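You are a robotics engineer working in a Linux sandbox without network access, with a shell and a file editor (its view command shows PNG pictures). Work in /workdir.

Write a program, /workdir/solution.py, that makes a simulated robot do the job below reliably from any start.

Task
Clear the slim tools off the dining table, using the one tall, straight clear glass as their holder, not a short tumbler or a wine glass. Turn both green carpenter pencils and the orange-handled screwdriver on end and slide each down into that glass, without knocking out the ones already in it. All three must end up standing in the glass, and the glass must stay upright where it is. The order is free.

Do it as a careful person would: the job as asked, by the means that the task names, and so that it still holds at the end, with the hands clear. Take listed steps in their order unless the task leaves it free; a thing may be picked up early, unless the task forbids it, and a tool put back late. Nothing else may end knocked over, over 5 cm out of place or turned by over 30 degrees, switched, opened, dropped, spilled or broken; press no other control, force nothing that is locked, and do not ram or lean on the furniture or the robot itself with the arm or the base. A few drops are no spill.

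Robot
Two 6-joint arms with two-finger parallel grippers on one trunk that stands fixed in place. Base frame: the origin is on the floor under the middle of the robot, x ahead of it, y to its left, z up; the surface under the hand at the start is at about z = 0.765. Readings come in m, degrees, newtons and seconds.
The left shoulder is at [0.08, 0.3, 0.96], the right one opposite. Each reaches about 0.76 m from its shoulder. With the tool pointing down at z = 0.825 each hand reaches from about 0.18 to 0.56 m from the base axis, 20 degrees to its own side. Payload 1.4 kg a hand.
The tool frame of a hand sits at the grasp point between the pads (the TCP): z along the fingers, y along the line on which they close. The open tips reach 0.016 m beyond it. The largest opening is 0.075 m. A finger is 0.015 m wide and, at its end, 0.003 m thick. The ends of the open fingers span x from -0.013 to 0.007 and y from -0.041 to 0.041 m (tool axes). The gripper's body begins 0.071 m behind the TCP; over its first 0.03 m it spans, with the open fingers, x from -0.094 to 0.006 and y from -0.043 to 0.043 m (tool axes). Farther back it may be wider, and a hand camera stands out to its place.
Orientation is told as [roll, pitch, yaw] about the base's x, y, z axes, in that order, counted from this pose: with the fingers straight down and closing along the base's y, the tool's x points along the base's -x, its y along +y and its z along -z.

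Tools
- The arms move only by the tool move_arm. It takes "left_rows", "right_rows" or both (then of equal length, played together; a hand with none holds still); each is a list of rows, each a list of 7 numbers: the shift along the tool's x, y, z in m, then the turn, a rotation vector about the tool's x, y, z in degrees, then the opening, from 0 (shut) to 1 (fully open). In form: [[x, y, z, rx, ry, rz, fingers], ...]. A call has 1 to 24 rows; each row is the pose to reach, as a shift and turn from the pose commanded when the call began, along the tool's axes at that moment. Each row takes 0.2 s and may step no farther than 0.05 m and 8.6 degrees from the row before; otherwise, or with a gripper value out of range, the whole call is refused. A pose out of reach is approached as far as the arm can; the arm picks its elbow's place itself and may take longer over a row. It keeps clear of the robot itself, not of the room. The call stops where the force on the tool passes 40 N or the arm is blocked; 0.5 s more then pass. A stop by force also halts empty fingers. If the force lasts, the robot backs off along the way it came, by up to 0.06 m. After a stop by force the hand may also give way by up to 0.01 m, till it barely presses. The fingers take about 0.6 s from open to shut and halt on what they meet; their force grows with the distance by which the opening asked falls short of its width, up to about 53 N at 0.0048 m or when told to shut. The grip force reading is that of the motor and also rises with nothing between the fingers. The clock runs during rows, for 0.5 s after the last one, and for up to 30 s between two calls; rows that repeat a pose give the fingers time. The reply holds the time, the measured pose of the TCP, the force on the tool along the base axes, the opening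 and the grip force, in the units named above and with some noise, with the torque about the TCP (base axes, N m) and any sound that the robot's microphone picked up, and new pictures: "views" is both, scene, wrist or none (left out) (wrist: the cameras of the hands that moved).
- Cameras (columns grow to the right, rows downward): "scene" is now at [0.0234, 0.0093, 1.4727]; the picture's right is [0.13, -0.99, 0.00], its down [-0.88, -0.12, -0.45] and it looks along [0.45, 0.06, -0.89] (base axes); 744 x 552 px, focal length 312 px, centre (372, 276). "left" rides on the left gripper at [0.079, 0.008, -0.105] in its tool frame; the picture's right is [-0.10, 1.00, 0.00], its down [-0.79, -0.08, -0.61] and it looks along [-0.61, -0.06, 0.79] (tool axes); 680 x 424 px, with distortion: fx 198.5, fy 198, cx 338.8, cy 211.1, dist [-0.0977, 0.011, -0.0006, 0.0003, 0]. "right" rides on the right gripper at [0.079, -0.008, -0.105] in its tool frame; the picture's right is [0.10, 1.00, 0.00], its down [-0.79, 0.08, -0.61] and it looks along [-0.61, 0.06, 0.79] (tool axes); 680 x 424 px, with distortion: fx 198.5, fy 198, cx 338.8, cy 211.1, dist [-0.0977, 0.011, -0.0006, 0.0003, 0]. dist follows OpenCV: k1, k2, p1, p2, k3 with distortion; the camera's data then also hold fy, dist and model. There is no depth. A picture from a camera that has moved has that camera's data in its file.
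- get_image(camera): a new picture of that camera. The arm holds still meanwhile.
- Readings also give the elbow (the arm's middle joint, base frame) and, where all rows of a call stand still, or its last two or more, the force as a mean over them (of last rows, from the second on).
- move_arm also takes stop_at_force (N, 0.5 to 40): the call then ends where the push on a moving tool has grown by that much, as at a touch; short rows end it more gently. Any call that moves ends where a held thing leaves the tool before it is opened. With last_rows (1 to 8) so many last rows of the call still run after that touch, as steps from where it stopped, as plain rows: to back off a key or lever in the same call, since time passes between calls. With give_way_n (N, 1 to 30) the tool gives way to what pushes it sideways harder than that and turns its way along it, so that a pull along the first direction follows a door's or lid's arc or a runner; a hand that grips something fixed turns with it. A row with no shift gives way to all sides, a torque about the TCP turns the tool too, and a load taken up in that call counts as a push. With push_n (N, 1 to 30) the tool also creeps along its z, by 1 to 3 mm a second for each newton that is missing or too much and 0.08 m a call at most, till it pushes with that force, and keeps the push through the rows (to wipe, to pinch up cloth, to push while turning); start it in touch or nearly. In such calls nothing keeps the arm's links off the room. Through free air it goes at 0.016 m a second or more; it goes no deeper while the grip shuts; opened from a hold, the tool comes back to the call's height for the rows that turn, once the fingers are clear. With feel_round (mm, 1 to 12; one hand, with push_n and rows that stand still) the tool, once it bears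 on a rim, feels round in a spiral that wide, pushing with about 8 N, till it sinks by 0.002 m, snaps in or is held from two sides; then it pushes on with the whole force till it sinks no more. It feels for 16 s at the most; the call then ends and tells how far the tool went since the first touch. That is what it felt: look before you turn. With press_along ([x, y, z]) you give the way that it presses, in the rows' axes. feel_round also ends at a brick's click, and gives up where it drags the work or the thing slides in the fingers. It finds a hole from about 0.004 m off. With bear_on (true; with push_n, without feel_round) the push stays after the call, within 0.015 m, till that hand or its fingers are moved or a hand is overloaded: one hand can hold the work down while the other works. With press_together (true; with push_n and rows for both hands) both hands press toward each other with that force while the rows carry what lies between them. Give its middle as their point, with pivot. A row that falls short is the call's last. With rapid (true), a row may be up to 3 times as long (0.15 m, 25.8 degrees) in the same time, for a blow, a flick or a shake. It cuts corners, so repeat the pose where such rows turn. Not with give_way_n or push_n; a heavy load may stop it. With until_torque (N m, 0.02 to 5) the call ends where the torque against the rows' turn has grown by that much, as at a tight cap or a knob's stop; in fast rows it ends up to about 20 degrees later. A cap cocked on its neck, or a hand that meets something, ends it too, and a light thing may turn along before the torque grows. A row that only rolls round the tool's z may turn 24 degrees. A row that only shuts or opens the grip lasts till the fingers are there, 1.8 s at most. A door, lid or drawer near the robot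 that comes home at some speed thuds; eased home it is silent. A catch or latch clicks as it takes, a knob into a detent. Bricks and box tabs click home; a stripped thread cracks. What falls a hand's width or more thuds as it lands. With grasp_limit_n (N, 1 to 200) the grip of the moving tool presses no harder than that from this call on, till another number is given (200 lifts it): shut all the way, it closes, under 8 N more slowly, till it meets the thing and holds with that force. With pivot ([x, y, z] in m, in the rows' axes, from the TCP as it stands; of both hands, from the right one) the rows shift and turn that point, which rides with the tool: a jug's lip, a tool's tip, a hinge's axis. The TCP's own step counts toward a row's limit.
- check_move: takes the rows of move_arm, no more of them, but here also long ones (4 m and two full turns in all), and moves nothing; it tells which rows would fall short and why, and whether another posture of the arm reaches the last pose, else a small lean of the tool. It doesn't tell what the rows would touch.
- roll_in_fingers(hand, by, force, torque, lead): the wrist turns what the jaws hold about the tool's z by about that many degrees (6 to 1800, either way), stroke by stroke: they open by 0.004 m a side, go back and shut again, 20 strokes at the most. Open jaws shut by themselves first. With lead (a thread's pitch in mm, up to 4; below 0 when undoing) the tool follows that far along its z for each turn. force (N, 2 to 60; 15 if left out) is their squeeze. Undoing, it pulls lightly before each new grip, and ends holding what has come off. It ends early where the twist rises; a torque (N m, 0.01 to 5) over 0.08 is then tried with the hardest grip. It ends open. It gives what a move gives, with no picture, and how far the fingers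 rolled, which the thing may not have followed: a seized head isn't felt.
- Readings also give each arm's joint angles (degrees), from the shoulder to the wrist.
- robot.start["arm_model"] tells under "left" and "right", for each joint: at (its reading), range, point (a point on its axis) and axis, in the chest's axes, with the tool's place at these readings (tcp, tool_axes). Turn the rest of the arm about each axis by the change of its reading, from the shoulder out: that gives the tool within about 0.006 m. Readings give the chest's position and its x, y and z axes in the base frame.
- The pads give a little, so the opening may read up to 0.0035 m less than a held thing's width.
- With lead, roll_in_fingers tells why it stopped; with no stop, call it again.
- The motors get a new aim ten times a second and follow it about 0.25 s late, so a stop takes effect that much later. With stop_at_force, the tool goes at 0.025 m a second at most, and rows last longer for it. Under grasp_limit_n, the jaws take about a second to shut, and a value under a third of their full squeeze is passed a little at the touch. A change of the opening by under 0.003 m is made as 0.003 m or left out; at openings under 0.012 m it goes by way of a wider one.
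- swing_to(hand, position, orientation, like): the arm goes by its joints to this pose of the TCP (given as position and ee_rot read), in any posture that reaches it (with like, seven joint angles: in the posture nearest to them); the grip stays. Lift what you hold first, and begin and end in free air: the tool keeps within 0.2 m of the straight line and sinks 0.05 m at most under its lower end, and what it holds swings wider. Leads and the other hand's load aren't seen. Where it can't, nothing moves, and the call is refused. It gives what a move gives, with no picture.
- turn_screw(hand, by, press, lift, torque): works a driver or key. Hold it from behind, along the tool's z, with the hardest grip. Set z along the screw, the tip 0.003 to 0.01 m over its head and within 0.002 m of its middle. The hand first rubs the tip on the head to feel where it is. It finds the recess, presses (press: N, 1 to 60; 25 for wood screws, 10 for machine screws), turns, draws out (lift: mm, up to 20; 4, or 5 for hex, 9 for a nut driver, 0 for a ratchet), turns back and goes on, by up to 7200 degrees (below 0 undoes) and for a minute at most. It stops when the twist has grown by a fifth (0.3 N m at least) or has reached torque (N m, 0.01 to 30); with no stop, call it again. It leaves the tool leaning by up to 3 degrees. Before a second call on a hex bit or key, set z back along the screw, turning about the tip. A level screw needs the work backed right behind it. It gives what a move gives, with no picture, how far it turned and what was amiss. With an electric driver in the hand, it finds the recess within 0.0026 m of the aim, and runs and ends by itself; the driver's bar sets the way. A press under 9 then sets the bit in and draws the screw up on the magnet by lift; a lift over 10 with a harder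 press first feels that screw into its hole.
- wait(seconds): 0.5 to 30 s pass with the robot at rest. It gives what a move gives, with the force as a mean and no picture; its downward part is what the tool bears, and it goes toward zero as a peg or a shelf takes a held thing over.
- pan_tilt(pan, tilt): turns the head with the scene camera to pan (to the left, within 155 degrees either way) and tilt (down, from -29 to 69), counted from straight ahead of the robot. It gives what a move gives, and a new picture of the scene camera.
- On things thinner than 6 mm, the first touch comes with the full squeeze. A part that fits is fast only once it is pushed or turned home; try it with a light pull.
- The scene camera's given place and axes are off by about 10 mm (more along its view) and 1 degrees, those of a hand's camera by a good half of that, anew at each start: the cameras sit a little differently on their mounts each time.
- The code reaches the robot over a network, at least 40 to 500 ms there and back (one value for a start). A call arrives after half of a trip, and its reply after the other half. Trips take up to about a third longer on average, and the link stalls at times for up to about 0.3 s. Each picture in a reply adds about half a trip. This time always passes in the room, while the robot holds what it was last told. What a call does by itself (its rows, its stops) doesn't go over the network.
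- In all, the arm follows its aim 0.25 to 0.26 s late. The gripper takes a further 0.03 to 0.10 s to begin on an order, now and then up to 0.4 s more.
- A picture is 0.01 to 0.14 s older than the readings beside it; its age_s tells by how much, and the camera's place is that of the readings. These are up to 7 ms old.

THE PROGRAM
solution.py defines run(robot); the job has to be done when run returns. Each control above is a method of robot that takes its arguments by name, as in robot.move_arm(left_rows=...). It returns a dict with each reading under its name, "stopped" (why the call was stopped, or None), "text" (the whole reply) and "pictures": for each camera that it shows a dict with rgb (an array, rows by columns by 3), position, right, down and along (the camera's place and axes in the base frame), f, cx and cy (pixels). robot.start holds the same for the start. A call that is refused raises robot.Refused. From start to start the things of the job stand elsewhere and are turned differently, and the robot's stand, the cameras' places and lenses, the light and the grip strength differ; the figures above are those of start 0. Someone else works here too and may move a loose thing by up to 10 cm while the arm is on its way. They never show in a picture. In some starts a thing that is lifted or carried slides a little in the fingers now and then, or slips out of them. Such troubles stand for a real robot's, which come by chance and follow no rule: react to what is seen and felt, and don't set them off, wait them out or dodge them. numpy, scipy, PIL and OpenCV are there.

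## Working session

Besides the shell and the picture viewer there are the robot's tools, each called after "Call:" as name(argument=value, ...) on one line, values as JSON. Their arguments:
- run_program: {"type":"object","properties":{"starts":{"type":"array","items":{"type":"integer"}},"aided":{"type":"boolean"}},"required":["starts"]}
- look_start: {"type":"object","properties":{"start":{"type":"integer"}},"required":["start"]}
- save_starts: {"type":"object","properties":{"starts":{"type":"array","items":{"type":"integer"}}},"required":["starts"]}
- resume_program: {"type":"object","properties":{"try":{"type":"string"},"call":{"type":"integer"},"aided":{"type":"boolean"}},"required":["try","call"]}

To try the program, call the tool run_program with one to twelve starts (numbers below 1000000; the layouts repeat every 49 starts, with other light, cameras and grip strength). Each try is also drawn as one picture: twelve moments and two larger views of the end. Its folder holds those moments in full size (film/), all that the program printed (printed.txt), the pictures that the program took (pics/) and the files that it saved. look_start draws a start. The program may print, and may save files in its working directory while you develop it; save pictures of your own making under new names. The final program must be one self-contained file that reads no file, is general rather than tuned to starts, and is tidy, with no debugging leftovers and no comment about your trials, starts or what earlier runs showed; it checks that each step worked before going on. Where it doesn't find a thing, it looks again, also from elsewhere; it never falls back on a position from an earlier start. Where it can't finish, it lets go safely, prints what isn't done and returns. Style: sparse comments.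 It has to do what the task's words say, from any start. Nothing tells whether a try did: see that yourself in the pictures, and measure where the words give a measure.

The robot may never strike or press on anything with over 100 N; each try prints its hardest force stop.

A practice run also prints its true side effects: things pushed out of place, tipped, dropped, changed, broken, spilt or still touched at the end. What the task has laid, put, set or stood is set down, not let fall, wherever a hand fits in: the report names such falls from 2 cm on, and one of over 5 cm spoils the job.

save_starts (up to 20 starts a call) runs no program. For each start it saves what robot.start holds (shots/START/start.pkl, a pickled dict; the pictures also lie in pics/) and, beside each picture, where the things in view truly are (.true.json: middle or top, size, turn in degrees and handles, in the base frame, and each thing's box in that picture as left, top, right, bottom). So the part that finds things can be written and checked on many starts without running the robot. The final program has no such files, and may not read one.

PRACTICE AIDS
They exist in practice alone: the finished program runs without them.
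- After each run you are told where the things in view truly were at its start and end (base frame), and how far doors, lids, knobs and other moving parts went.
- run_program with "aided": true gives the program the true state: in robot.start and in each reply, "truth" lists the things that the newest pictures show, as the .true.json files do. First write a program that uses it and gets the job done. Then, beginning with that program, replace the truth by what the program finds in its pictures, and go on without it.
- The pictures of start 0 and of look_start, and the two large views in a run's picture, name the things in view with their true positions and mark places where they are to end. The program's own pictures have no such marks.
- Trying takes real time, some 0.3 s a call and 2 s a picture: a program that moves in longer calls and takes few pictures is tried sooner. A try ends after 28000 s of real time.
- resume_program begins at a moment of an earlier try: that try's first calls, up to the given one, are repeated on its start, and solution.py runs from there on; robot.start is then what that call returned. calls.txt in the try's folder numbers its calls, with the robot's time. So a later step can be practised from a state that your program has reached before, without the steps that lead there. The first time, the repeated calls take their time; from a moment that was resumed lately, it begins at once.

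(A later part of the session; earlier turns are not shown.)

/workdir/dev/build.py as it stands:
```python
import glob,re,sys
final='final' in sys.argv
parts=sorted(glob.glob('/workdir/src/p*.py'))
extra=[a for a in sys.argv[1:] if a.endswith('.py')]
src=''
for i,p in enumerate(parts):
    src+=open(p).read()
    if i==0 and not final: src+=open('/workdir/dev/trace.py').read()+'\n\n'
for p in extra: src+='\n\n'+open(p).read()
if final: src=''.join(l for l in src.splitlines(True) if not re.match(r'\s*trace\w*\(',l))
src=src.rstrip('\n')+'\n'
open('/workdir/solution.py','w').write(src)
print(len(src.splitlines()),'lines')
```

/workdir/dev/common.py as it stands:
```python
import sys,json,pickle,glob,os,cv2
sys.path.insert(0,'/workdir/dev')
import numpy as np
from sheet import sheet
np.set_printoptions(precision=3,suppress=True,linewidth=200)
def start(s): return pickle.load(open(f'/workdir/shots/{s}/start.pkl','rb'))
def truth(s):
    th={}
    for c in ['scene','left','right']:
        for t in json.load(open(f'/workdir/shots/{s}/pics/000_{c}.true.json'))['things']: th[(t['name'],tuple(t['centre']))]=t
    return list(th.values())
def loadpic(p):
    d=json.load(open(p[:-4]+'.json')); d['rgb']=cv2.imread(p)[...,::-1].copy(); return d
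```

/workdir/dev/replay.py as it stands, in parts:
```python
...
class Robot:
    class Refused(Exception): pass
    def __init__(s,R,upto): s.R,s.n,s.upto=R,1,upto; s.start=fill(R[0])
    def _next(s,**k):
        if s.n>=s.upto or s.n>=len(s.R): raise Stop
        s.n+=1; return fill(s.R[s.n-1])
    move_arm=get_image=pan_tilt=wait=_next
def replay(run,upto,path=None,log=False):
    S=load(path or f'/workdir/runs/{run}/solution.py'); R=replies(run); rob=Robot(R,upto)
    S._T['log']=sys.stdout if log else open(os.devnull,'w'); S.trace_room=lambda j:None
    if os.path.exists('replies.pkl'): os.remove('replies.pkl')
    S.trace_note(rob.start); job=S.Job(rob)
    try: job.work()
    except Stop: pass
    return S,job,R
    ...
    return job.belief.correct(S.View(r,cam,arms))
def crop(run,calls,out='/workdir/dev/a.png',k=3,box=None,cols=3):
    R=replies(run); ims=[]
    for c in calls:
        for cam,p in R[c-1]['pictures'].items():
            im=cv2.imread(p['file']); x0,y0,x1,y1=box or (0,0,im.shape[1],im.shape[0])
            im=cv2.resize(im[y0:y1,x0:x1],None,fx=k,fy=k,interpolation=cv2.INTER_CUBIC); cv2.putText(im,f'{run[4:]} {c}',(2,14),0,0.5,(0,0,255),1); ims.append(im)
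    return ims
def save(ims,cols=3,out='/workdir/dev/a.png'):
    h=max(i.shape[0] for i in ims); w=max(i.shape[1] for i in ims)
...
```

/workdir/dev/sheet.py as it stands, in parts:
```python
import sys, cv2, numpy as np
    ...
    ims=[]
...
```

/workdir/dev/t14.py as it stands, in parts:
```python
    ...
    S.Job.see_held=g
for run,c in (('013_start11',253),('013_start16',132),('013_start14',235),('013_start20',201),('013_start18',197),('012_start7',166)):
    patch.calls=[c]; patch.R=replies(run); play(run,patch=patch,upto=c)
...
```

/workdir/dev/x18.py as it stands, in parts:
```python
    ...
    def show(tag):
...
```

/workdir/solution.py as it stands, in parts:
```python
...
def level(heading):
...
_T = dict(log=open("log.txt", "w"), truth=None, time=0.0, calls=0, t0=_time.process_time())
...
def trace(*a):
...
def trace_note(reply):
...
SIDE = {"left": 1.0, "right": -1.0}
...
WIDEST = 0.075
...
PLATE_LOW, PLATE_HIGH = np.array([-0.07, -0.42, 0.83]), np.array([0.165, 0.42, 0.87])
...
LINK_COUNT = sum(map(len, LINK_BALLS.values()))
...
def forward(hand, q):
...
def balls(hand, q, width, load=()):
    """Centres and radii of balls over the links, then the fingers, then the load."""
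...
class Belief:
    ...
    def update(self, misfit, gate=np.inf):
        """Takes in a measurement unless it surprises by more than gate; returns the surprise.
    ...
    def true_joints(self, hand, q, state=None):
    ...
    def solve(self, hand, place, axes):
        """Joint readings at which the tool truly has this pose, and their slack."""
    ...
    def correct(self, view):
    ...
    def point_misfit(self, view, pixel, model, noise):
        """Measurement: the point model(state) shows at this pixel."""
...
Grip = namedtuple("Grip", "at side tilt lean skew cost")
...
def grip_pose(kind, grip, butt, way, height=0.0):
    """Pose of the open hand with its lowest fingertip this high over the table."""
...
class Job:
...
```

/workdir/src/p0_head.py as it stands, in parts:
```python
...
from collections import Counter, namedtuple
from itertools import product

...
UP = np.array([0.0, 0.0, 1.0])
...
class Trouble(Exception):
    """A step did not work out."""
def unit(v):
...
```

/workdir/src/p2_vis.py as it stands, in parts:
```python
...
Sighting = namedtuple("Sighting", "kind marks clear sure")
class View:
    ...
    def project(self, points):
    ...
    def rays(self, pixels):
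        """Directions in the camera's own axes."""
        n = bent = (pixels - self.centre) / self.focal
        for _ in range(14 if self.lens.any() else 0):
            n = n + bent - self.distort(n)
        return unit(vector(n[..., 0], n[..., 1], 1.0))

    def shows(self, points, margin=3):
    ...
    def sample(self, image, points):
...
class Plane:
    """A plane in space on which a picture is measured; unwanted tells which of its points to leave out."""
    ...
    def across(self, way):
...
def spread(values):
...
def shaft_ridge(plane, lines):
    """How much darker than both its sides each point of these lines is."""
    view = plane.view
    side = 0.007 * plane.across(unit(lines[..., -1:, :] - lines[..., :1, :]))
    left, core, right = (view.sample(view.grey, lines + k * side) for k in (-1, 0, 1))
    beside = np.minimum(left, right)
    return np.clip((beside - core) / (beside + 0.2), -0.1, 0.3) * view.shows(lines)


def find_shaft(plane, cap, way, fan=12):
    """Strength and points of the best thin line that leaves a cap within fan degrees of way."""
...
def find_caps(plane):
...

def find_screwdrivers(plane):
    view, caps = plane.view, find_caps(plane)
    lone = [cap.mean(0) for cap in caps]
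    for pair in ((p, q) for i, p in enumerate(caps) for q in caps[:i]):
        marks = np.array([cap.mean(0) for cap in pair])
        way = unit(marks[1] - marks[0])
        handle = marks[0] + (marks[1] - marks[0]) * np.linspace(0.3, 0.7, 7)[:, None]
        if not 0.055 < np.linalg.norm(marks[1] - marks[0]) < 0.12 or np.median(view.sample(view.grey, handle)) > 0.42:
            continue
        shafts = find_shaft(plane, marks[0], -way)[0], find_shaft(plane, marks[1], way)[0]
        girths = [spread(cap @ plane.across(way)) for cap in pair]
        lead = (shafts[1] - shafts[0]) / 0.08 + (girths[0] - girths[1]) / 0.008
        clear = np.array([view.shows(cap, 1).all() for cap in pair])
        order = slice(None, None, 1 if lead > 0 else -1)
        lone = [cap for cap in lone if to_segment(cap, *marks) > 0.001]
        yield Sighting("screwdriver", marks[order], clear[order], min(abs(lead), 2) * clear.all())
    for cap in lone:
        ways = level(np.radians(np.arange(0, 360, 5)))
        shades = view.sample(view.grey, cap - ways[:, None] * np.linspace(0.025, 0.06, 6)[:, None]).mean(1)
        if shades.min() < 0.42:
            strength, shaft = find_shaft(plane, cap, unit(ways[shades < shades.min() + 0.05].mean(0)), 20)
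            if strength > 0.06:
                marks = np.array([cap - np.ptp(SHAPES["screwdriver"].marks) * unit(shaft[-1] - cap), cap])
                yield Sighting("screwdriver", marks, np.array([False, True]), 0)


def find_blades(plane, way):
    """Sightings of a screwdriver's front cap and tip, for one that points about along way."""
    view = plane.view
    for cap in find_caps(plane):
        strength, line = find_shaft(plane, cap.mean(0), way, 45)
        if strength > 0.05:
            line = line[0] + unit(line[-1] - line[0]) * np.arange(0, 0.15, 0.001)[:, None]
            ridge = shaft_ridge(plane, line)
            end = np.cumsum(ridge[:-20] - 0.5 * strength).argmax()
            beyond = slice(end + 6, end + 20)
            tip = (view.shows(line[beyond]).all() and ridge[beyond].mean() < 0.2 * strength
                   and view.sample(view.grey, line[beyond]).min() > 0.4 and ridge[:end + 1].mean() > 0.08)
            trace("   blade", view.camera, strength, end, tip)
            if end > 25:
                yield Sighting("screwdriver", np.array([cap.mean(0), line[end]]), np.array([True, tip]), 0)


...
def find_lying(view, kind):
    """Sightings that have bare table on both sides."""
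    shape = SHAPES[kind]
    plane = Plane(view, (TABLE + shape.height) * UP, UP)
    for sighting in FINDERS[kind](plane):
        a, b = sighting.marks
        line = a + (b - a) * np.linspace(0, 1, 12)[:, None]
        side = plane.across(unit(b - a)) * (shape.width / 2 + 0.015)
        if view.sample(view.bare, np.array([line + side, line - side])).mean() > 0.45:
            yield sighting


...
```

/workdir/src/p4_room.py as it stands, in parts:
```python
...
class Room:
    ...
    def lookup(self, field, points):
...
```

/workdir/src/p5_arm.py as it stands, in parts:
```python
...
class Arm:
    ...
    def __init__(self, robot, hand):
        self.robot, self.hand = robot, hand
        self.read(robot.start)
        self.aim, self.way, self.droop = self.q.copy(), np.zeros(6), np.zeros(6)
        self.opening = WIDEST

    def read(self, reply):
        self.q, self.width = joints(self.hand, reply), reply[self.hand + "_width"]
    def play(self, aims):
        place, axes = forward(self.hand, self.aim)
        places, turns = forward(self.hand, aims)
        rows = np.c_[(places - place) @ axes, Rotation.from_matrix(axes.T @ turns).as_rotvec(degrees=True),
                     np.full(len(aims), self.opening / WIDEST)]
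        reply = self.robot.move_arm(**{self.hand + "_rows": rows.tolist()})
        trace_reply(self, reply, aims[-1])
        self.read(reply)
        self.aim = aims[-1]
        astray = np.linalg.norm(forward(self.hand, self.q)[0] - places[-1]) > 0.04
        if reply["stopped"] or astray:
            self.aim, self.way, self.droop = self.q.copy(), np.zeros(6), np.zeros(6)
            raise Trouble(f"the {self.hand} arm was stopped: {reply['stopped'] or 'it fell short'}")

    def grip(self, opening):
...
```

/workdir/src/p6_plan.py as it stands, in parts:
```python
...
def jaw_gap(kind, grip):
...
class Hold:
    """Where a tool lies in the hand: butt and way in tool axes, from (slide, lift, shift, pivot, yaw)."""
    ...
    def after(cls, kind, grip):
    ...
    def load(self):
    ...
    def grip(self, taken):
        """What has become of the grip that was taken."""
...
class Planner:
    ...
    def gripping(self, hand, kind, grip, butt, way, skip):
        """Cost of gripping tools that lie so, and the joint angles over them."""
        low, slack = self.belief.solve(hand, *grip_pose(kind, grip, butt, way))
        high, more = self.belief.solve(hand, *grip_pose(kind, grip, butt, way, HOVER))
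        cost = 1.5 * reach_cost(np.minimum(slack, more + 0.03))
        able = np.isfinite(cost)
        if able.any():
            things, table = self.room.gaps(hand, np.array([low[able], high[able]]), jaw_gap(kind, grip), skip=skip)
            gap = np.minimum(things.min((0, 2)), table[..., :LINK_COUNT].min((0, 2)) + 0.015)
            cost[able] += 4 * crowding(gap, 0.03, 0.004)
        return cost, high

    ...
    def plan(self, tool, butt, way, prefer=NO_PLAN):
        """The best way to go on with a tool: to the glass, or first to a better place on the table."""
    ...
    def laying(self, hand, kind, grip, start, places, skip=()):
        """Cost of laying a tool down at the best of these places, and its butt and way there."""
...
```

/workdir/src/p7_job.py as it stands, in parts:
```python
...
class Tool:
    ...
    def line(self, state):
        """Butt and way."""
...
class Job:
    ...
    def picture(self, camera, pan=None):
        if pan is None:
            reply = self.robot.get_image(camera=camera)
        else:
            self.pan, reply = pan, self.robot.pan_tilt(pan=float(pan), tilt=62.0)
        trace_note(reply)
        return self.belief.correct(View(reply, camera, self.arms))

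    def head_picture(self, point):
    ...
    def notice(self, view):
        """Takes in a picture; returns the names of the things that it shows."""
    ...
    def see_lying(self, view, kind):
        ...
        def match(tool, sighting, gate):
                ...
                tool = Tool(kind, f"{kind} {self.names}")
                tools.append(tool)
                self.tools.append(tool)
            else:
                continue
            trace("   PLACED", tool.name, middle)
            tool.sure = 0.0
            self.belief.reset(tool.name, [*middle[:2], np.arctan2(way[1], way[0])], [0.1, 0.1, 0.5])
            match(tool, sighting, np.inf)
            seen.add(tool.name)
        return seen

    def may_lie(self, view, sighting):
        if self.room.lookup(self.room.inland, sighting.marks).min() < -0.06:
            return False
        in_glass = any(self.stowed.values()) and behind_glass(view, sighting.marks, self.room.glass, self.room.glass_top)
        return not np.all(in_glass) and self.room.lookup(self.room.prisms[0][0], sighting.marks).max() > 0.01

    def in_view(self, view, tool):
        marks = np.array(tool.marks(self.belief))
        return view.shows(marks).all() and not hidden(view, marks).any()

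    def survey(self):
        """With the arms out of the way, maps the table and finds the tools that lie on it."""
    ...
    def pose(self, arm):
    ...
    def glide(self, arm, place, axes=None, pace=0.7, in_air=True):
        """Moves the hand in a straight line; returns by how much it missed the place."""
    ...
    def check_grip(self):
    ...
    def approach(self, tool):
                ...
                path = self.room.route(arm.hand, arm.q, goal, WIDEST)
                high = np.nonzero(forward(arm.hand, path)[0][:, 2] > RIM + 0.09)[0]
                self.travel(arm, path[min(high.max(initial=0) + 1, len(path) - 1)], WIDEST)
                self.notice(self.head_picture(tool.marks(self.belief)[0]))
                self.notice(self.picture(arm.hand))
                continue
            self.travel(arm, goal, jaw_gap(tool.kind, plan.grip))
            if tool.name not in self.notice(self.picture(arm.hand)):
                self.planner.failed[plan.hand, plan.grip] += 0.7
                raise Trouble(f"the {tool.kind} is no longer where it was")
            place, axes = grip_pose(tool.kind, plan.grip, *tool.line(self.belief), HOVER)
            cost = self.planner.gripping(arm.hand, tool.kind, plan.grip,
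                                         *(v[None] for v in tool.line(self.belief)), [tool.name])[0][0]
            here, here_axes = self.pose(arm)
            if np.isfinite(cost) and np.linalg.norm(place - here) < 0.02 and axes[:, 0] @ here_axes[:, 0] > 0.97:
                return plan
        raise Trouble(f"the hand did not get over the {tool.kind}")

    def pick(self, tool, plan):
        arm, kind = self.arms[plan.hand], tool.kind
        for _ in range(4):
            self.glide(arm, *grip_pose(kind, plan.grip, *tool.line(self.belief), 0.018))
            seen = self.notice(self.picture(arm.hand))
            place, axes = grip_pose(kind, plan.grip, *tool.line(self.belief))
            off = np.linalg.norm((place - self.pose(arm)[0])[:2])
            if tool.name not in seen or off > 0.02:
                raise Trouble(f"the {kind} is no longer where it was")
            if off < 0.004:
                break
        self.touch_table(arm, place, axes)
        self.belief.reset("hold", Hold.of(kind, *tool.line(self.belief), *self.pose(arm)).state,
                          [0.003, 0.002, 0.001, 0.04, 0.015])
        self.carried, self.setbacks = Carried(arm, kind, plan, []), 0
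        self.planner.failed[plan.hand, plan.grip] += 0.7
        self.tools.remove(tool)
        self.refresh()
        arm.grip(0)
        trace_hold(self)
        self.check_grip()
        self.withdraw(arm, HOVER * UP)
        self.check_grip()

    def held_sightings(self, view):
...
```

```bash
cd /workdir && cp -r src src_v2 && python3 - <<'E'
import re
def sub(f,a,b,n=1):
    s=open(f).read(); assert s.count(a)==n,(f,a,s.count(a)); open(f,'w').write(s.replace(a,b))
v='src/p2_vis.py'
sub(v,'''        n = bent = (pixels - self.centre) / self.focal
''','''        n = bent = np.clip((pixels - self.centre) / self.focal, -2.2, 2.2)
''')
sub(v,'''    return np.clip((beside - core) / (beside + 0.2), -0.1, 0.3) * view.shows(lines)
''','''    ridge = np.clip((beside - core) / (beside + 0.2), -0.1, 0.3)
    return ridge * (view.shows(lines) & (view.sample(view.green, lines) < 0.05))
''')
s=open(v).read()
a=s.index('def find_screwdrivers'); b=s.index('def find_blades')
s=s[:a]+'''def is_handle(view, first, last):
    return np.median(view.sample(view.grey, np.linspace(first, last, 16)[5:-5])) < 0.42


def find_screwdrivers(plane):
    view = plane.view
    for pair in combinations(find_caps(plane), 2):
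        marks = np.array([cap.mean(0) for cap in pair])
        way = unit(marks[1] - marks[0])
        if 0.055 < np.linalg.norm(marks[1] - marks[0]) < 0.12 and is_handle(view, *marks):
            shafts = find_shaft(plane, marks[0], -way)[0], find_shaft(plane, marks[1], way)[0]
            girths = [spread(cap @ plane.across(way)) for cap in pair]
            lead = (shafts[1] - shafts[0]) / 0.08 + (girths[0] - girths[1]) / 0.008
            clear = np.array([view.shows(cap, 1).all() for cap in pair])
            order = slice(None, None, 1 if lead > 0 else -1)
            yield Sighting("screwdriver", marks[order], clear[order], min(abs(lead), 2) * clear.all())


'''+s[b:]
open(v,'w').write(s)
sub(v,'''    """Sightings that have bare table on both sides."""''','''    """Slim sightings that have bare table on both sides."""''')
sub(v,'''        line = a + (b - a) * np.linspace(0, 1, 12)[:, None]
        side = plane.across(unit(b - a)) * (shape.width / 2 + 0.015)
        if view.sample(view.bare, np.array([line + side, line - side])).mean() > 0.45:
            yield sighting
''','''        line, side = np.linspace(a, b, 12), plane.across(unit(b - a))
        bare = view.sample(view.bare, line + np.array([-1, 1])[:, None, None] * (shape.width / 2 + 0.015) * side)
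        green = view.sample(view.green, line + np.arange(-0.04, 0.04, 0.001)[:, None, None] * side).mean(1)
        if bare.mean() > 0.45 and np.sum(green > max(green.max() / 2, 0.05)) < 36:
            yield sighting
''')
sub('src/p0_head.py','from itertools import product','from itertools import combinations, product')

j='src/p7_job.py'
sub(j,'''            match(tool, sighting, np.inf)
            seen.add(tool.name)
        return seen
''','''            match(tool, sighting, np.inf)
            seen.add(tool.name)
        if kind == "screwdriver" and view.camera in SIDE and not seen:
            seen = {tool.name for tool in tools if self.see_cap(view, tool)}
        return seen

    def see_cap(self, view, tool):
        """Close by and end on, no more than the front cap and the dark handle may show."""
        first, last = tool.marks(self.belief)
        noise = 0.0035 * view.focal[0] / np.linalg.norm(last - view.eye)
        pixels = [view.project(cap.mean(0)) for cap in find_caps(Plane(view, last, unit(last - view.eye)))]
        misfits = [self.belief.point_misfit(view, pixel, lambda state: tool.marks(state)[1], noise) for pixel in pixels]
        trace("   cap", is_handle(view, first, last), [round(self.belief.update(m, 0), 1) for m in misfits])
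        return is_handle(view, first, last) and any(self.belief.update(misfit, 12) < 12 for misfit in misfits)
''')
sub(j,'''        if pan is None:
            reply = self.robot.get_image(camera=camera)
''','''        if camera in SIDE:
            self.arms[camera].settle()
        if pan is None:
            reply = self.robot.get_image(camera=camera)
''')
sub(j,'''        arm, kind = self.arms[plan.hand], tool.kind
        for _ in range(4):
''','''        arm, kind = self.arms[plan.hand], tool.kind
        self.planner.failed[plan.hand, plan.grip] += 0.7
        for _ in range(4):
''')
sub(j,'''        self.planner.failed[plan.hand, plan.grip] += 0.7
        self.tools.remove(tool)
''','''        self.tools.remove(tool)
''')
sub(j,'''        self.check_grip()
        views = [self.picture(self.carried.arm.hand), self.head_picture(self.room.glass)]
        views.reverse()
''','''        self.carried.arm.settle()
        self.check_grip()
        views = [self.head_picture(self.room.glass), self.picture(self.carried.arm.hand)]
''')
a='src/p5_arm.py'
sub(a,'''        self.opening = WIDEST

    def read''','''        self.opening, self.settled = WIDEST, True

    def read''')
sub(a,'''        self.aim = aims[-1]
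        astray = np.linalg.norm(forward(self.hand, self.q)[0] - places[-1]) > 0.04
        if reply["stopped"] or astray:
            self.aim, self.way, self.droop = self.q.copy(), np.zeros(6), np.zeros(6)
            raise Trouble(f"the {self.hand} arm was stopped: {reply['stopped'] or 'it fell short'}")
''','''        moved, self.aim, self.settled = np.any(aims != self.aim), aims[-1], False
        short = "out of reach" in reply["text"] or np.linalg.norm(forward(self.hand, self.q)[0] - places[-1]) > 0.04
        if reply["stopped"] or short:
            self.aim, self.way, self.droop = self.q.copy(), np.zeros(6), np.zeros(6)
            if not reply["stopped"]:
                # A swing to where the hand already is makes that the commanded pose again.
                position, orientation, like = (reply[self.hand + key] for key in ("_position", "_ee_rot", "_joint angles"))
                reply = self.robot.swing_to(hand=self.hand, position=position, orientation=orientation, like=like)
                trace_note(reply)
            if reply["stopped"] or moved:
                raise Trouble(f"the {self.hand} arm was stopped: {reply['stopped'] or 'it fell short'}")

    def settle(self):
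        """Lets the soft joints come to rest."""
        if not self.settled:
            reply = self.robot.wait(seconds=2)
            trace_note(reply)
            self.read(reply)
            self.settled = True
''')
p='src/p6_plan.py'
sub(p,'''            gap = np.minimum(things.min((0, 2)), table[..., :LINK_COUNT].min((0, 2)) + 0.015)
''','''            centres, radii = balls(hand, low[able], jaw_gap(kind, grip))
            plate = np.linalg.norm(centres - np.clip(centres, PLATE_LOW, PLATE_HIGH), axis=-1) - radii - 0.012
            gap = np.minimum.reduce([things.min((0, 2)), table[..., :LINK_COUNT].min((0, 2)) + 0.015, plate.min(-1)])
''')
sub('dev/replay.py','move_arm=get_image=pan_tilt=wait=_next','move_arm=get_image=pan_tilt=wait=swing_to=_next')
E
python3 dev/build.py
cat > dev/t18.py <<'E'
import sys; sys.path.insert(0,'/workdir/dev')
from replay import *
N=load('/workdir/solution.py'); N._T['log']=sys.stdout
for run,calls in (('014_start24',[119,123,148,187,214,239]),('014_start27',[109,122]),('014_start29',[134,147]),('012_start7',[127,141])):
    for c in calls:
        S,job,R=replay(run,c-1)
        job.__class__=N.Job
        v=view(N,job,R,c)
        print(run,c,v.camera,[t.name for t in job.tools])
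        for k in N.SHAPES: print('  ->',k,job.see_lying(job.belief.correct(v),k))
E
OMP_NUM_THREADS=1 timeout 570 python3 dev/t18.py 2>&1 | sed -E 's/np\.(float64|True_|False_)\(?/\1/g; s/float64//g; s/  +/ /g; s/array//g; s/\[ *0 *0.0\]//' | grep -v "lying pencil \[\] \[\]\|pencil set" | cut -c1-200
```

```text
1722 lines
014_start24 119 left ['screwdriver 3']
 lying screwdriver [] []
 cap True [619.6), 1.3), 1932.5)]
 -> screwdriver {'screwdriver 3'}
Setback: the screwdriver is no longer where it was
014_start24 123 scene ['screwdriver 3']
 lying screwdriver [(([0.787, 0.23 ]), True_, 2.0)] [(0.3, 0, 0)]
 -> screwdriver {'screwdriver 3'}
Setback: the screwdriver is no longer where it was
Setback: no grip on the pencil is within reach
014_start24 148 left ['screwdriver 3']
 lying screwdriver [] []
 cap False [1254.5), 1.1), 2066.3)]
 -> screwdriver set()
Setback: the screwdriver is no longer where it was
Setback: no grip on the pencil is within reach
Setback: the screwdriver is no longer where it was
Setback: no grip on the pencil is within reach
Setback: no grip on the pencil is within reach
Setback: no grip on the pencil is within reach
Setback: no grip on the pencil is within reach
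014_start24 187 left ['screwdriver 3']
 lying screwdriver [] []
 cap False [1259.3), 0.4), 1991.9)]
 -> screwdriver set()
Setback: the screwdriver is no longer where it was
Setback: no grip on the pencil is within reach
Setback: the screwdriver is no longer where it was
Setback: no grip on the pencil is within reach
Setback: no grip on the pencil is within reach
Setback: no grip on the pencil is within reach
Setback: no grip on the pencil is within reach
Setback: the screwdriver is no longer where it was
014_start24 214 left ['screwdriver 3']
 lying screwdriver [] []
 cap False [1294.7), 0.6), 2047.3), 2092.3)]
 -> screwdriver set()
Setback: the screwdriver is no longer where it was
Setback: no grip on the pencil is within reach
Setback: the screwdriver is no longer where it was
Setback: no grip on the pencil is within reach
Setback: no grip on the pencil is within reach
Setback: no grip on the pencil is within reach
Setback: no grip on the pencil is within reach
Setback: the screwdriver is no longer where it was
Setback: the screwdriver is no longer where it was
014_start24 239 left ['screwdriver 3']
 lying screwdriver [] []
 cap True [0.2), 2184.0), 2233.7)]
 -> screwdriver {'screwdriver 3'}
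014_start27 109 right ['screwdriver 3']
 lying screwdriver [] []
 cap True [2.7), 858.1), 793.4)]
 -> screwdriver {'screwdriver 3'}
Setback: the screwdriver is no longer where it was
014_start27 122 right ['screwdriver 3']
 lying screwdriver [] []
 cap True [2.3), 845.8), 782.4)]
 -> screwdriver {'screwdriver 3'}
Setback: the right arm was stopped: stopped in row 5 (right hand): the held thing left the tool; the commanded pose is now the measured one
014_start29 134 left ['screwdriver 3']
 lying screwdriver [] []
 cap True [2.8)]
 -> screwdriver {'screwdriver 3'}
Setback: the right arm was stopped: stopped in row 5 (right hand): the held thing left the tool; the commanded pose is now the measured one
Setback: the screwdriver is no longer where it was
014_start29 147 left ['screwdriver 3']
 lying screwdriver [] []
 cap True [2.3)]
 -> screwdriver {'screwdriver 3'}
Setback: the pencil is no longer where it was
012_start7 127 right ['screwdriver 3']
 lying screwdriver [] []
 cap True [1.0)]
 -> screwdriver {'screwdriver 3'}
Setback: the pencil is no longer where it was
Setback: the screwdriver is no longer where it was
012_start7 141 right ['screwdriver 3']
 lying screwdriver [] []
 cap True [0.4), 671.2), 1055.2)]
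 -> screwdriver {'screwdriver 3'}
```

```bash
cd /workdir && cat > dev/t19.py <<'E'
import sys; sys.path.insert(0,'/workdir/dev')
from replay import *
import io,contextlib
N=load('/workdir/solution.py'); N._T['log']=open(os.devnull,'w')
ims=[]
for run,calls in (('014_start24',[119,148]),):
    for c in calls:
        with contextlib.redirect_stdout(io.StringIO()): S,job,R=replay(run,c-1)
        job.__class__=N.Job
        v=view(N,job,R,c)
        a,b=job.tools[0].marks(job.belief)
        P=np.linspace(a,b,16); px=v.project(P); print(v.sample(v.grey,P).round(2)); print(v.sample(v.orange,P).round(2))
        im=crop(run,[c],k=3,box=(190,100,490,400))[0]
        for p in px: cv2.circle(im,tuple(((p-(190,100))*3).astype(int).tolist()),2,(255,0,0),-1)
        ims.append(im)
save(ims,2)
E
OMP_NUM_THREADS=1 python3 dev/t19.py
```

```text
[0.19 0.2  0.2  0.19 0.2  0.19 0.21 0.22 0.22 0.21 0.34 0.59 0.64 0.63 0.63 0.69]
[-0.    0.    0.02  0.02 -0.   -0.03 -0.01 -0.01  0.01  0.08  0.24  0.32  0.35  0.36  0.35  0.33]
[0.19 0.17 0.16 0.15 0.15 0.21 0.33 0.44 0.49 0.49 0.47 0.43 0.41 0.4  0.34 0.23]
[-0.   -0.   -0.    0.02  0.11  0.22  0.29  0.33  0.35  0.36  0.37  0.38  0.38  0.35  0.34  0.38]
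```

View /workdir/dev/a.png

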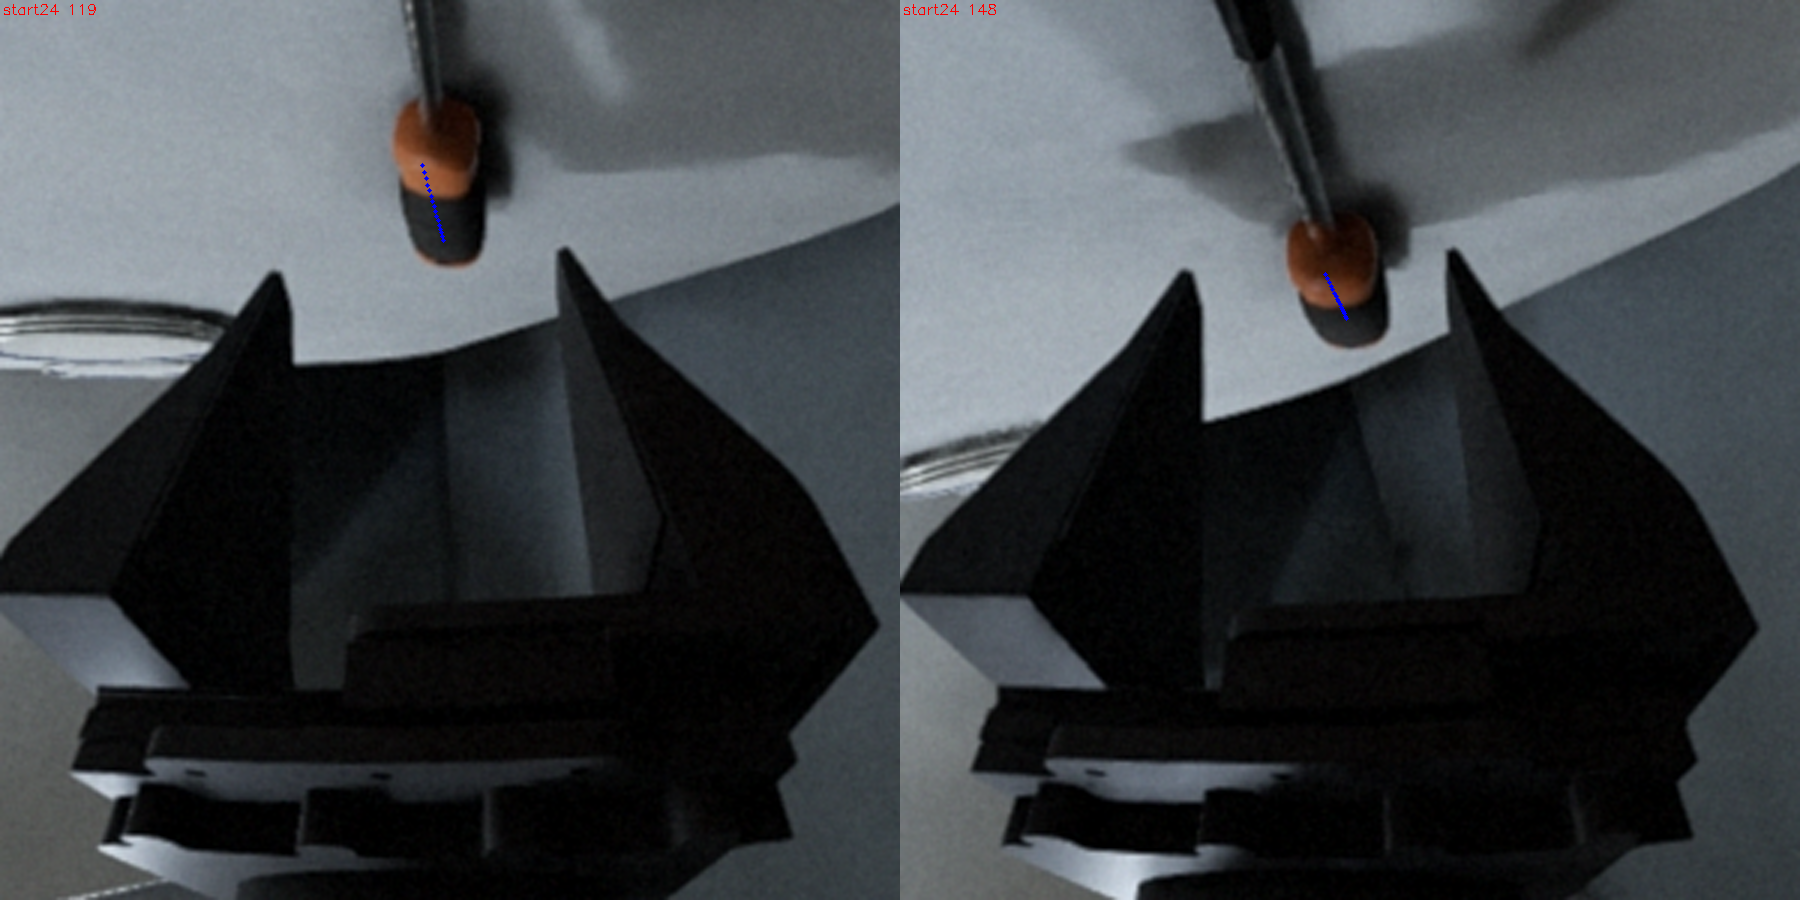

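```bash
cd /workdir && cat > dev/ed.py <<'E'
def sub(f,a,b,n=1):
    f='/workdir/src/'+{'0':'p0_head','1':'p1_kin','2':'p2_vis','3':'p3_est','4':'p4_room','5':'p5_arm','6':'p6_plan','7':'p7_job'}[str(f)]+'.py'
    s=open(f).read(); assert s.count(a)==n,(f,a,s.count(a)); open(f,'w').write(s.replace(a,b))
E
cd dev && python3 - <<'E'
from ed import sub
sub(7,'''        trace("   cap", is_handle(view, first, last), [round(self.belief.update(m, 0), 1) for m in misfits])
        return is_handle(view, first, last) and any(self.belief.update(misfit, 12) < 12 for misfit in misfits)
''','''        handle = view.sample(view.grey, np.linspace(first, (first + last) / 2, 8) + 0.006 * UP)
        trace("   cap", handle.min(), [round(self.belief.update(m, 0), 1) for m in misfits])
        return handle.min() < 0.42 and any(self.belief.update(misfit, 12) < 12 for misfit in misfits)
''')
sub(2,'''def is_handle(view, first, last):
    return np.median(view.sample(view.grey, np.linspace(first, last, 16)[5:-5])) < 0.42


''','')
sub(2,'''        if 0.055 < np.linalg.norm(marks[1] - marks[0]) < 0.12 and is_handle(view, *marks):
''','''        handle = view.sample(view.grey, np.linspace(*marks, 16)[5:-5])
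        if 0.055 < np.linalg.norm(marks[1] - marks[0]) < 0.12 and np.median(handle) < 0.42:
''')
E
cd .. && python3 dev/build.py && sed -i "s/\[119,123,148,187,214,239\]/[148,187]/; s/,('014_start27.*:$/,):/" dev/t18.py && OMP_NUM_THREADS=1 timeout 570 python3 dev/t18.py 2>&1 | sed -E 's/np\.(float64|True_|False_)\(?/\1/g; s/float64//g; s/  +/ /g; s/array//g; s/\[ *0 *0.0\]//' | grep -v "lying pencil \[\] \[\]\|pencil set\|Setback" | cut -c1-200; OMP_NUM_THREADS=1 timeout 400 python3 dev/t10.py
```

```text
1720 lines
014_start24 148 left ['screwdriver 3']
 lying screwdriver [] []
 cap 0.1742 [1254.5), 1.1), 2066.3)]
 -> screwdriver {'screwdriver 3'}
014_start24 187 left ['screwdriver 3']
 lying screwdriver [] []
 cap 0.1609 [1259.3), 0.4), 1991.9)]
 -> screwdriver {'screwdriver 3'}
0 p  3.2 r 0.113 -1  28 0 0       | p  3.2 r 0.113 -1  28 0 0       | s  3.1 l 0.055 -1   0 0 0 RELAY 3.5s
1 p  5.3 r 0.065 +1  20 0 0 RELAY | p  5.4 r 0.065 -1   0 0 0 RELAY | s  2.9 l 0.050 +1  -5 -12 0       3.6s
2 p  3.3 r 0.065 -1 -35 0 0 RELAY | p  inf - | s  2.7 l 0.055 -1   0 0 0 RELAY 7.3s
3 p  2.6 r 0.012 +1   0 0 0       | p  3.7 r 0.113 -1  28 0 0       | s  0.4 l 0.050 +1  25 0 0       0.4s
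4 p  1.7 l 0.014 +1  10 0 0       | p  3.1 r 0.065 -1 -20 0 0 RELAY | s  2.9 l 0.055 +1 -20 0 0 RELAY 4.6s
5 p  1.7 r 0.017 +1  20 0 0       | p  1.5 l 0.018 +1  28 0 0       | s  3.2 l 0.055 -1   0 0 0 RELAY 3.4s
6 p  1.0 r 0.017 +1  20 0 0       | p  0.6 r 0.018 +1  28 0 0       | s  2.0 l 0.050 +1  25 0 0       0.4s
7 p  2.8 r 0.065 -1   0 0 0 RELAY | p  0.5 r 0.018 +1  28 0 0       | s  4.3 r 0.050 +1   5 0 0       2.2s
8 p  0.6 r 0.018 +1  28 0 0       | p  2.7 r 0.065 -1   0 0 0 RELAY | s  4.2 l 0.050 +1   5 -12 0       2.3s
9 p  4.5 r 0.065 +1 -35 0 0 RELAY | p  3.5 r 0.113 -1  28 0 0       | s  1.2 l 0.050 +1   5 0 0       2.4s
10 p  1.8 r 0.014 +1  10 0 0       | p  0.7 r 0.018 +1  28 0 0       | s  3.7 l 0.050 +1   5 12 0       0.4s
11 p  1.9 r 0.017 +1  20 0 0       | p  1.7 r 0.017 +1  20 0 0       | s  3.7 l 0.050 +1   5 12 0       0.4s
12 p  1.9 r 0.017 +1  20 0 0       | p  1.3 r 0.017 +1  20 0 0       | s  0.5 l 0.050 +1  25 0 0       0.4s
13 p  4.5 r 0.065 -1   0 8 0 RELAY | p  1.2 r 0.017 +1  20 0 0       | s  0.7 r 0.050 +1  25 0 0       2.2s
14 p  2.0 r 0.018 +1  28 0 0       | p  2.8 r 0.065 +1   0 0 0 RELAY | s  3.1 l 0.055 -1   0 -12 0 RELAY 5.4s
15 p  2.8 r 0.012 +1   0 0 0       | p  1.8 r 0.014 +1  10 0 0       | s  1.1 l 0.050 +1  25 -12 0       0.4s
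16 p  1.3 r 0.017 +1  20 0 0       | p  3.2 r 0.113 -1  28 0 0       | s  2.0 l 0.050 +1   5 0 0       0.4s
17 p  1.8 l 0.014 +1  10 0 0       | p  0.4 r 0.018 +1  28 0 0       | s  1.0 l 0.050 +1  15 0 0       0.4s
18 p  5.0 r 0.065 +1 -20 0 0 RELAY | p  4.8 r 0.065 -1 -20 0 0 RELAY | s  2.1 l 0.050 +1   5 -12 0       4.1s
19 p  1.2 r 0.018 +1  28 0 0       | p  2.6 r 0.012 +1   0 0 0       | s  2.8 l 0.055 -1   0 0 0 RELAY 3.8s
20 p  2.9 r 0.012 +1   0 0 0       | p  4.5 r 0.113 -1  28 0 0       | s  0.5 l 0.050 +1  25 0 0       0.4s
21 p  3.4 r 0.113 -1  28 0 0       | p  4.4 l 0.113 -1  28 0 0       | s  0.7 l 0.050 +1  15 0 0       0.4s
22 p  4.1 l 0.012 +1   0 0 0       | p  0.6 r 0.018 +1  28 0 0       | s  0.4 l 0.050 +1  25 0 0       0.4s
23 p  3.1 r 0.065 -1 -20 0 0 RELAY | p  2.8 r 0.065 -1   0 0 0 RELAY | s  1.0 l 0.050 +1  15 0 0       3.9s
24 p  0.5 r 0.018 +1  28 0 0       | p  0.6 r 0.018 +1  28 0 0       | s  6.8 l 0.135 +1 -45 0 0 RELAY 3.2s
25 p  2.9 r 0.065 +1   0 0 0 RELAY | p  0.5 r 0.018 +1  28 0 0       | s  3.4 l 0.050 +1  -5 12 0       2.3s
26 p  1.0 r 0.017 +1  20 0 0       | p  3.2 r 0.065 +1 -20 0 0 RELAY | s  4.0 r 0.050 +1  15 -12 0       2.2s
27 p  3.7 r 0.017 +1  20 0 0       | p  1.3 r 0.018 +1  28 0 0       | s  3.7 r 0.055 +1 -20 0 0 RELAY 3.4s
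28 p  3.3 l 0.065 -1   0 0 0 RELAY | p  5.2 l 0.065 -1   0 -8 0 RELAY | s  1.9 l 0.050 +1  25 0 0       4.2s
29 p  1.2 r 0.018 +1  28 0 0       | p  1.2 r 0.018 +1  28 0 0       | s  4.0 l 0.055 +1 -35 0 0 RELAY 3.6s
30 p  0.9 r 0.017 +1  20 0 0       | p  3.1 r 0.012 +1   0 0 0       | s  0.6 l 0.050 +1  25 0 0       0.4s
31 p  3.2 l 0.113 -1  28 0 0       | p  1.0 r 0.017 +1  20 0 0       | s  2.7 l 0.055 -1   0 0 0 RELAY 3.6s
32 p  1.8 r 0.014 +1  10 0 0       | p  2.7 r 0.065 -1   0 0 0 RELAY | s  2.1 l 0.050 +1  -5 0 0       2.4s
33 p  3.6 r 0.065 +1 -20 0 0 RELAY | p  3.1 r 0.012 +1   0 0 0       | s  3.0 l 0.055 -1  20 0 0 RELAY 5.5s
34 p  2.2 r 0.014 +1  10 0 0       | p  0.5 r 0.018 +1  28 0 0       | s  1.6 l 0.050 +1   5 0 0       0.4s
35 p  3.4 l 0.065 +1 -20 0 0 RELAY | p  3.1 r 0.113 -1  28 0 0       | s  0.3 l 0.050 +1  25 0 0       2.3s
36 p  4.7 r 0.065 +1 -20 0 0 RELAY | p  4.7 r 0.065 +1 -20 0 0 RELAY | s  4.0 l 0.055 -1   0 0 0 RELAY 6.2s
37 p  3.3 r 0.018 +1  28 0 0       | p  3.0 r 0.065 -1   0 0 0 RELAY | s  1.3 l 0.050 +1   5 0 0       2.1s
38 p  3.0 r 0.065 +1   0 0 0 RELAY | p  0.4 r 0.018 +1  28 0 0       | s  1.6 l 0.050 +1  15 -12 0       2.3s
39 p  3.2 r 0.065 -1  20 0 0 RELAY | p  2.2 r 0.014 +1  10 0 0       | s  0.8 l 0.050 +1  15 0 0       2.2s
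```

```bash
cd /workdir && cat > dev/t20.py <<'E'
import os,sys; os.chdir('/tmp'); sys.path.insert(0,'/workdir'); sys.path.insert(0,'/workdir/dev')
from common import *
import solution as S, time, types
S._T['log']=open(os.devnull,'w')
st=start(2); th=truth(2)
for t in th: print(t['name'],np.round(t['centre'],3),t.get('yaw'))
job=S.Job(types.SimpleNamespace(start=st)); r=job.room
t=max([t for t in th if 'pencil' in t['name']],key=lambda t:t['centre'][0]); way=S.level(np.radians(t['yaw'])); butt=np.array(t['centre'])-0.071*way
for at in (0.11,0.116,0.122,0.128):
  for tilt in (-40,-45,-48):
    for skew in (0,-10):
        g=S.Grip(at,1,tilt,0,skew,0); out=[]
        for h in (0,0.018,0.06):
            p,A=S.grip_pose('pencil',g,butt,way,h); q,sl=job.belief.solve('right',p,A); out.append(round(float(sl),3))
            if h==0: q0=q; tb=(lambda c,rr:(c[:,2]-S.TABLE-rr)[:S.LINK_COUNT].min())(*S.balls('right',job.belief.true_joints('right',q),0.035))
        print(at,tilt,skew,out,np.degrees(q0).round(0),round(tb,4))
E
OMP_NUM_THREADS=1 python3 dev/t20.py
```

```text
carpenter pencil [ 0.57  -0.048  0.768] 26.0
tall glass [0.481 0.089 0.84 ] 64.0
carpenter pencil [ 0.783 -0.216  0.768] -165.0
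cross screwdriver [0.476 0.279 0.78 ] -30.0
blue-rimmed plate [0.661 0.449 0.786] 134.0
blue-rimmed plate [0.66  0.449 0.78 ] 136.0
blue-rimmed plate [0.66  0.449 0.773] 136.0
0.11 -40 0 [-0.075, -0.075, -0.075] [  5.  86. -76.  39.   6.  -8.] 0.0222
0.11 -40 -10 [-0.075, -0.075, -0.075] [  6.  86. -76.  39.  -1.   1.] 0.0223
0.11 -45 0 [-0.075, -0.075, -0.075] [  5.  87. -76.  33.   7.  -7.] 0.0103
0.11 -45 -10 [-0.075, -0.075, -0.075] [  6.  87. -76.  33.  -1.   1.] 0.0103
0.11 -48 0 [0.076, 0.065, -0.023] [  5.  79. -59.  21.   8.  -7.] 0.0024
0.11 -48 -10 [0.098, 0.088, 0.024] [  6.  78. -56.  19.  -1.   1.] 0.0024
0.116 -40 0 [-0.075, -0.075, -0.075] [  5.  86. -76.  40.   7.  -8.] 0.0225
0.116 -40 -10 [-0.075, -0.075, -0.075] [  6.  86. -76.  39.  -1.   1.] 0.0226
0.116 -45 0 [-0.023, -0.075, -0.075] [  5.  84. -70.  30.   7.  -7.] 0.0105
0.116 -45 -10 [0.022, -0.002, -0.075] [  6.  82. -65.  27.  -1.   1.] 0.0105
0.116 -48 0 [0.139, 0.131, 0.084] [  4.  76. -52.  17.   8.  -7.] 0.0024
0.116 -48 -10 [0.155, 0.148, 0.106] [  6.  75. -50.  15.  -1.   1.] 0.0024
0.122 -40 0 [-0.075, -0.075, -0.075] [  5.  86. -76.  40.   7.  -8.] 0.0229
0.122 -40 -10 [-0.075, -0.075, -0.075] [  6.  86. -76.  39.  -1.   1.] 0.023
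0.122 -45 0 [0.085, 0.071, -0.031] [  4.  78. -58.  24.   7.  -7.] 0.0105
0.122 -45 -10 [0.105, 0.093, 0.019] [  6.  77. -56.  22.  -1.   1.] 0.0105
0.122 -48 0 [0.187, 0.181, 0.144] [  4.  73. -46.  14.   8.  -7.] 0.0024
0.122 -48 -10 [0.201, 0.195, 0.161] [  6.  72. -45.  13.  -1.   1.] 0.0024
0.128 -40 0 [-0.075, -0.075, -0.075] [  5.  86. -76.  40.   7.  -8.] 0.0233
0.128 -40 -10 [-0.075, -0.075, -0.075] [  6.  86. -76.  39.  -1.   1.] 0.0234
0.128 -45 0 [0.145, 0.135, 0.082] [  4.  75. -51.  20.   8.  -8.] 0.0105
0.128 -45 -10 [0.161, 0.152, 0.103] [  6.  74. -49.  19.  -1.   1.] 0.0105
0.128 -48 0 [0.228, 0.223, 0.191] [  4.  71. -41.  12.   8.  -7.] 0.0024
0.128 -48 -10 [0.24, 0.235, 0.205] [  6.  70. -40.  10.  -1.   1.] 0.0024
```

Call:
save_starts(starts=[51,100])

```text
shots/51: start.pkl, pics/000_scene.true.json, pics/000_right.true.json, pics/000_left.true.json
shots/100: start.pkl, pics/000_scene.true.json, pics/000_right.true.json, pics/000_left.true.json
```

View /workdir/shots/2/pics/000_scene.png

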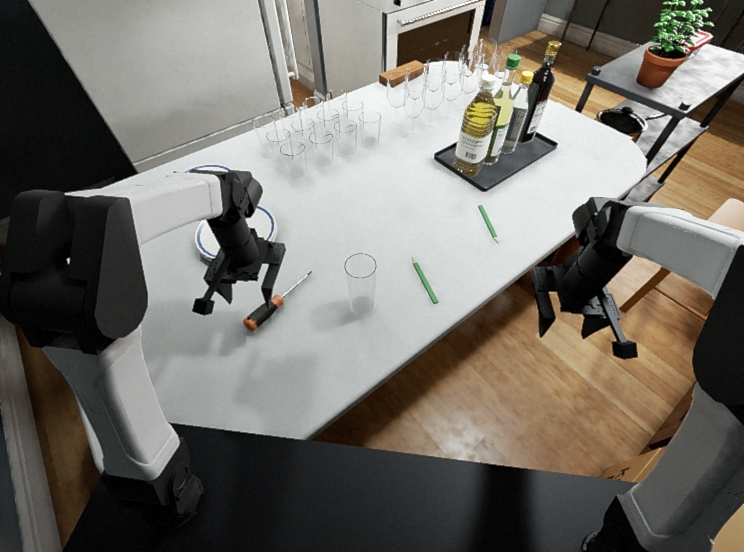

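```bash
cd /workdir && python3 - <<'E'
import sys; sys.path.insert(0,'dev')
from common import *
for s in (2,51,100):
    print(s,[(t['name'][:9],np.round(t['centre'][:2],3).tolist(),t.get('yaw')) for t in truth(s) if 'plate' not in t['name']])
E
```

```text
2 [('carpenter', [0.57, -0.048], 26.0), ('tall glas', [0.481, 0.089], 64.0), ('carpenter', [0.783, -0.216], -165.0), ('cross scr', [0.476, 0.279], -30.0)]
51 [('carpenter', [0.57, -0.048], 26.0), ('tall glas', [0.481, 0.089], 64.0), ('carpenter', [0.783, -0.216], -165.0), ('cross scr', [0.476, 0.279], -30.0)]
100 [('carpenter', [0.57, -0.048], 26.0), ('tall glas', [0.481, 0.089], 64.0), ('carpenter', [0.783, -0.216], -165.0), ('cross scr', [0.476, 0.279], -30.0)]
```

```bash
cd /workdir/dev && python3 - <<'E'
from ed import sub
sub(6,'''product(places, (1, -1), (20, 0, -20, -35, -45), leans, (0, 30, -30))]''','''product(places, (1, -1), TILTS, leans, (0, 30, -30))]''')
sub(6,'''MOVING_GRIPS = {''','''TILTS = (20, 0, -20, -35, -45, -52)
MOVING_GRIPS = {''')
sub(6,'''            gap = np.minimum.reduce([things.min((0, 2)), table[..., :LINK_COUNT].min((0, 2)) + 0.015, plate.min(-1)])
''','''            table += 0.015 + np.clip(-self.room.lookup(self.room.inland, centres) - radii - 0.01, 0, 0.02)
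            gap = np.minimum.reduce([things.min((0, 2)), table[..., :LINK_COUNT].min((0, 2)), plate.min(-1)])
''')
sub(6,'''                cost, target = self.laying(hand, kind, grip._replace(skew=0), high, places, skip)
''','''                cost, target = self.laying(hand, kind, Hold.after(kind, grip).grip(grip), high, places, skip)
''')
sub(7,'''            self.glide(arm, *grip_pose(kind, plan.grip, *tool.line(self.belief), 0.018))
            seen = self.notice(self.picture(arm.hand))
            place, axes = grip_pose(kind, plan.grip, *tool.line(self.belief))
            off = np.linalg.norm((place - self.pose(arm)[0])[:2])
            if tool.name not in seen or off > 0.02:
''','''            self.glide(arm, *grip_pose(kind, plan.grip, *tool.line(self.belief), 0.018))
            seen = self.see_tool(tool, arm)
            place, axes = grip_pose(kind, plan.grip, *tool.line(self.belief))
            off = np.linalg.norm((place - self.pose(arm)[0])[:2])
            if not seen or off > 0.02:
''')
sub(7,'''    def approach(self, tool):
''','''    def see_tool(self, tool, arm):
        return (tool.name in self.notice(self.picture(arm.hand))
                or tool.name in self.notice(self.head_picture(tool.marks(self.belief)[0])))

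    def approach(self, tool):
''')
sub(7,'''            if tool.name not in self.notice(self.picture(arm.hand)):
''','''            if not self.see_tool(tool, arm):
''')
E
cd .. && python3 dev/build.py
```

```text
1726 lines
```

Call:
run_program(starts=[2], aided=true)

```text
start 2: the program ran to its end; ended at 628 s after 271 calls; force stops 0; side effects: none; picture: runs/022_start2/film.png
truly, at the start (base frame, m): carpenter pencil middle [0.57, -0.048, 0.768], turned 26.0 degrees; tall glass middle [0.481, 0.089, 0.84], turned 64.0 degrees; carpenter pencil middle [0.783, -0.216, 0.768], turned -165.0 degrees; cross screwdriver middle [0.476, 0.279, 0.78], turned -30.0 degrees; blue-rimmed plate middle [0.661, 0.449, 0.786], turned 134.0 degrees; blue-rimmed plate middle [0.66, 0.449, 0.78], turned 136.0 degrees; blue-rimmed plate middle [0.66, 0.449, 0.773], turned 136.0 degrees
truly, at the end (base frame, m): carpenter pencil middle [0.487, 0.08, 0.847], turned 121.0 degrees; tall glass middle [0.481, 0.089, 0.84], turned 64.0 degrees; carpenter pencil middle [0.481, 0.086, 0.847], turned -49.0 degrees; cross screwdriver middle [0.474, 0.096, 0.876], turned 21.0 degrees
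All three stand in the glass.
```

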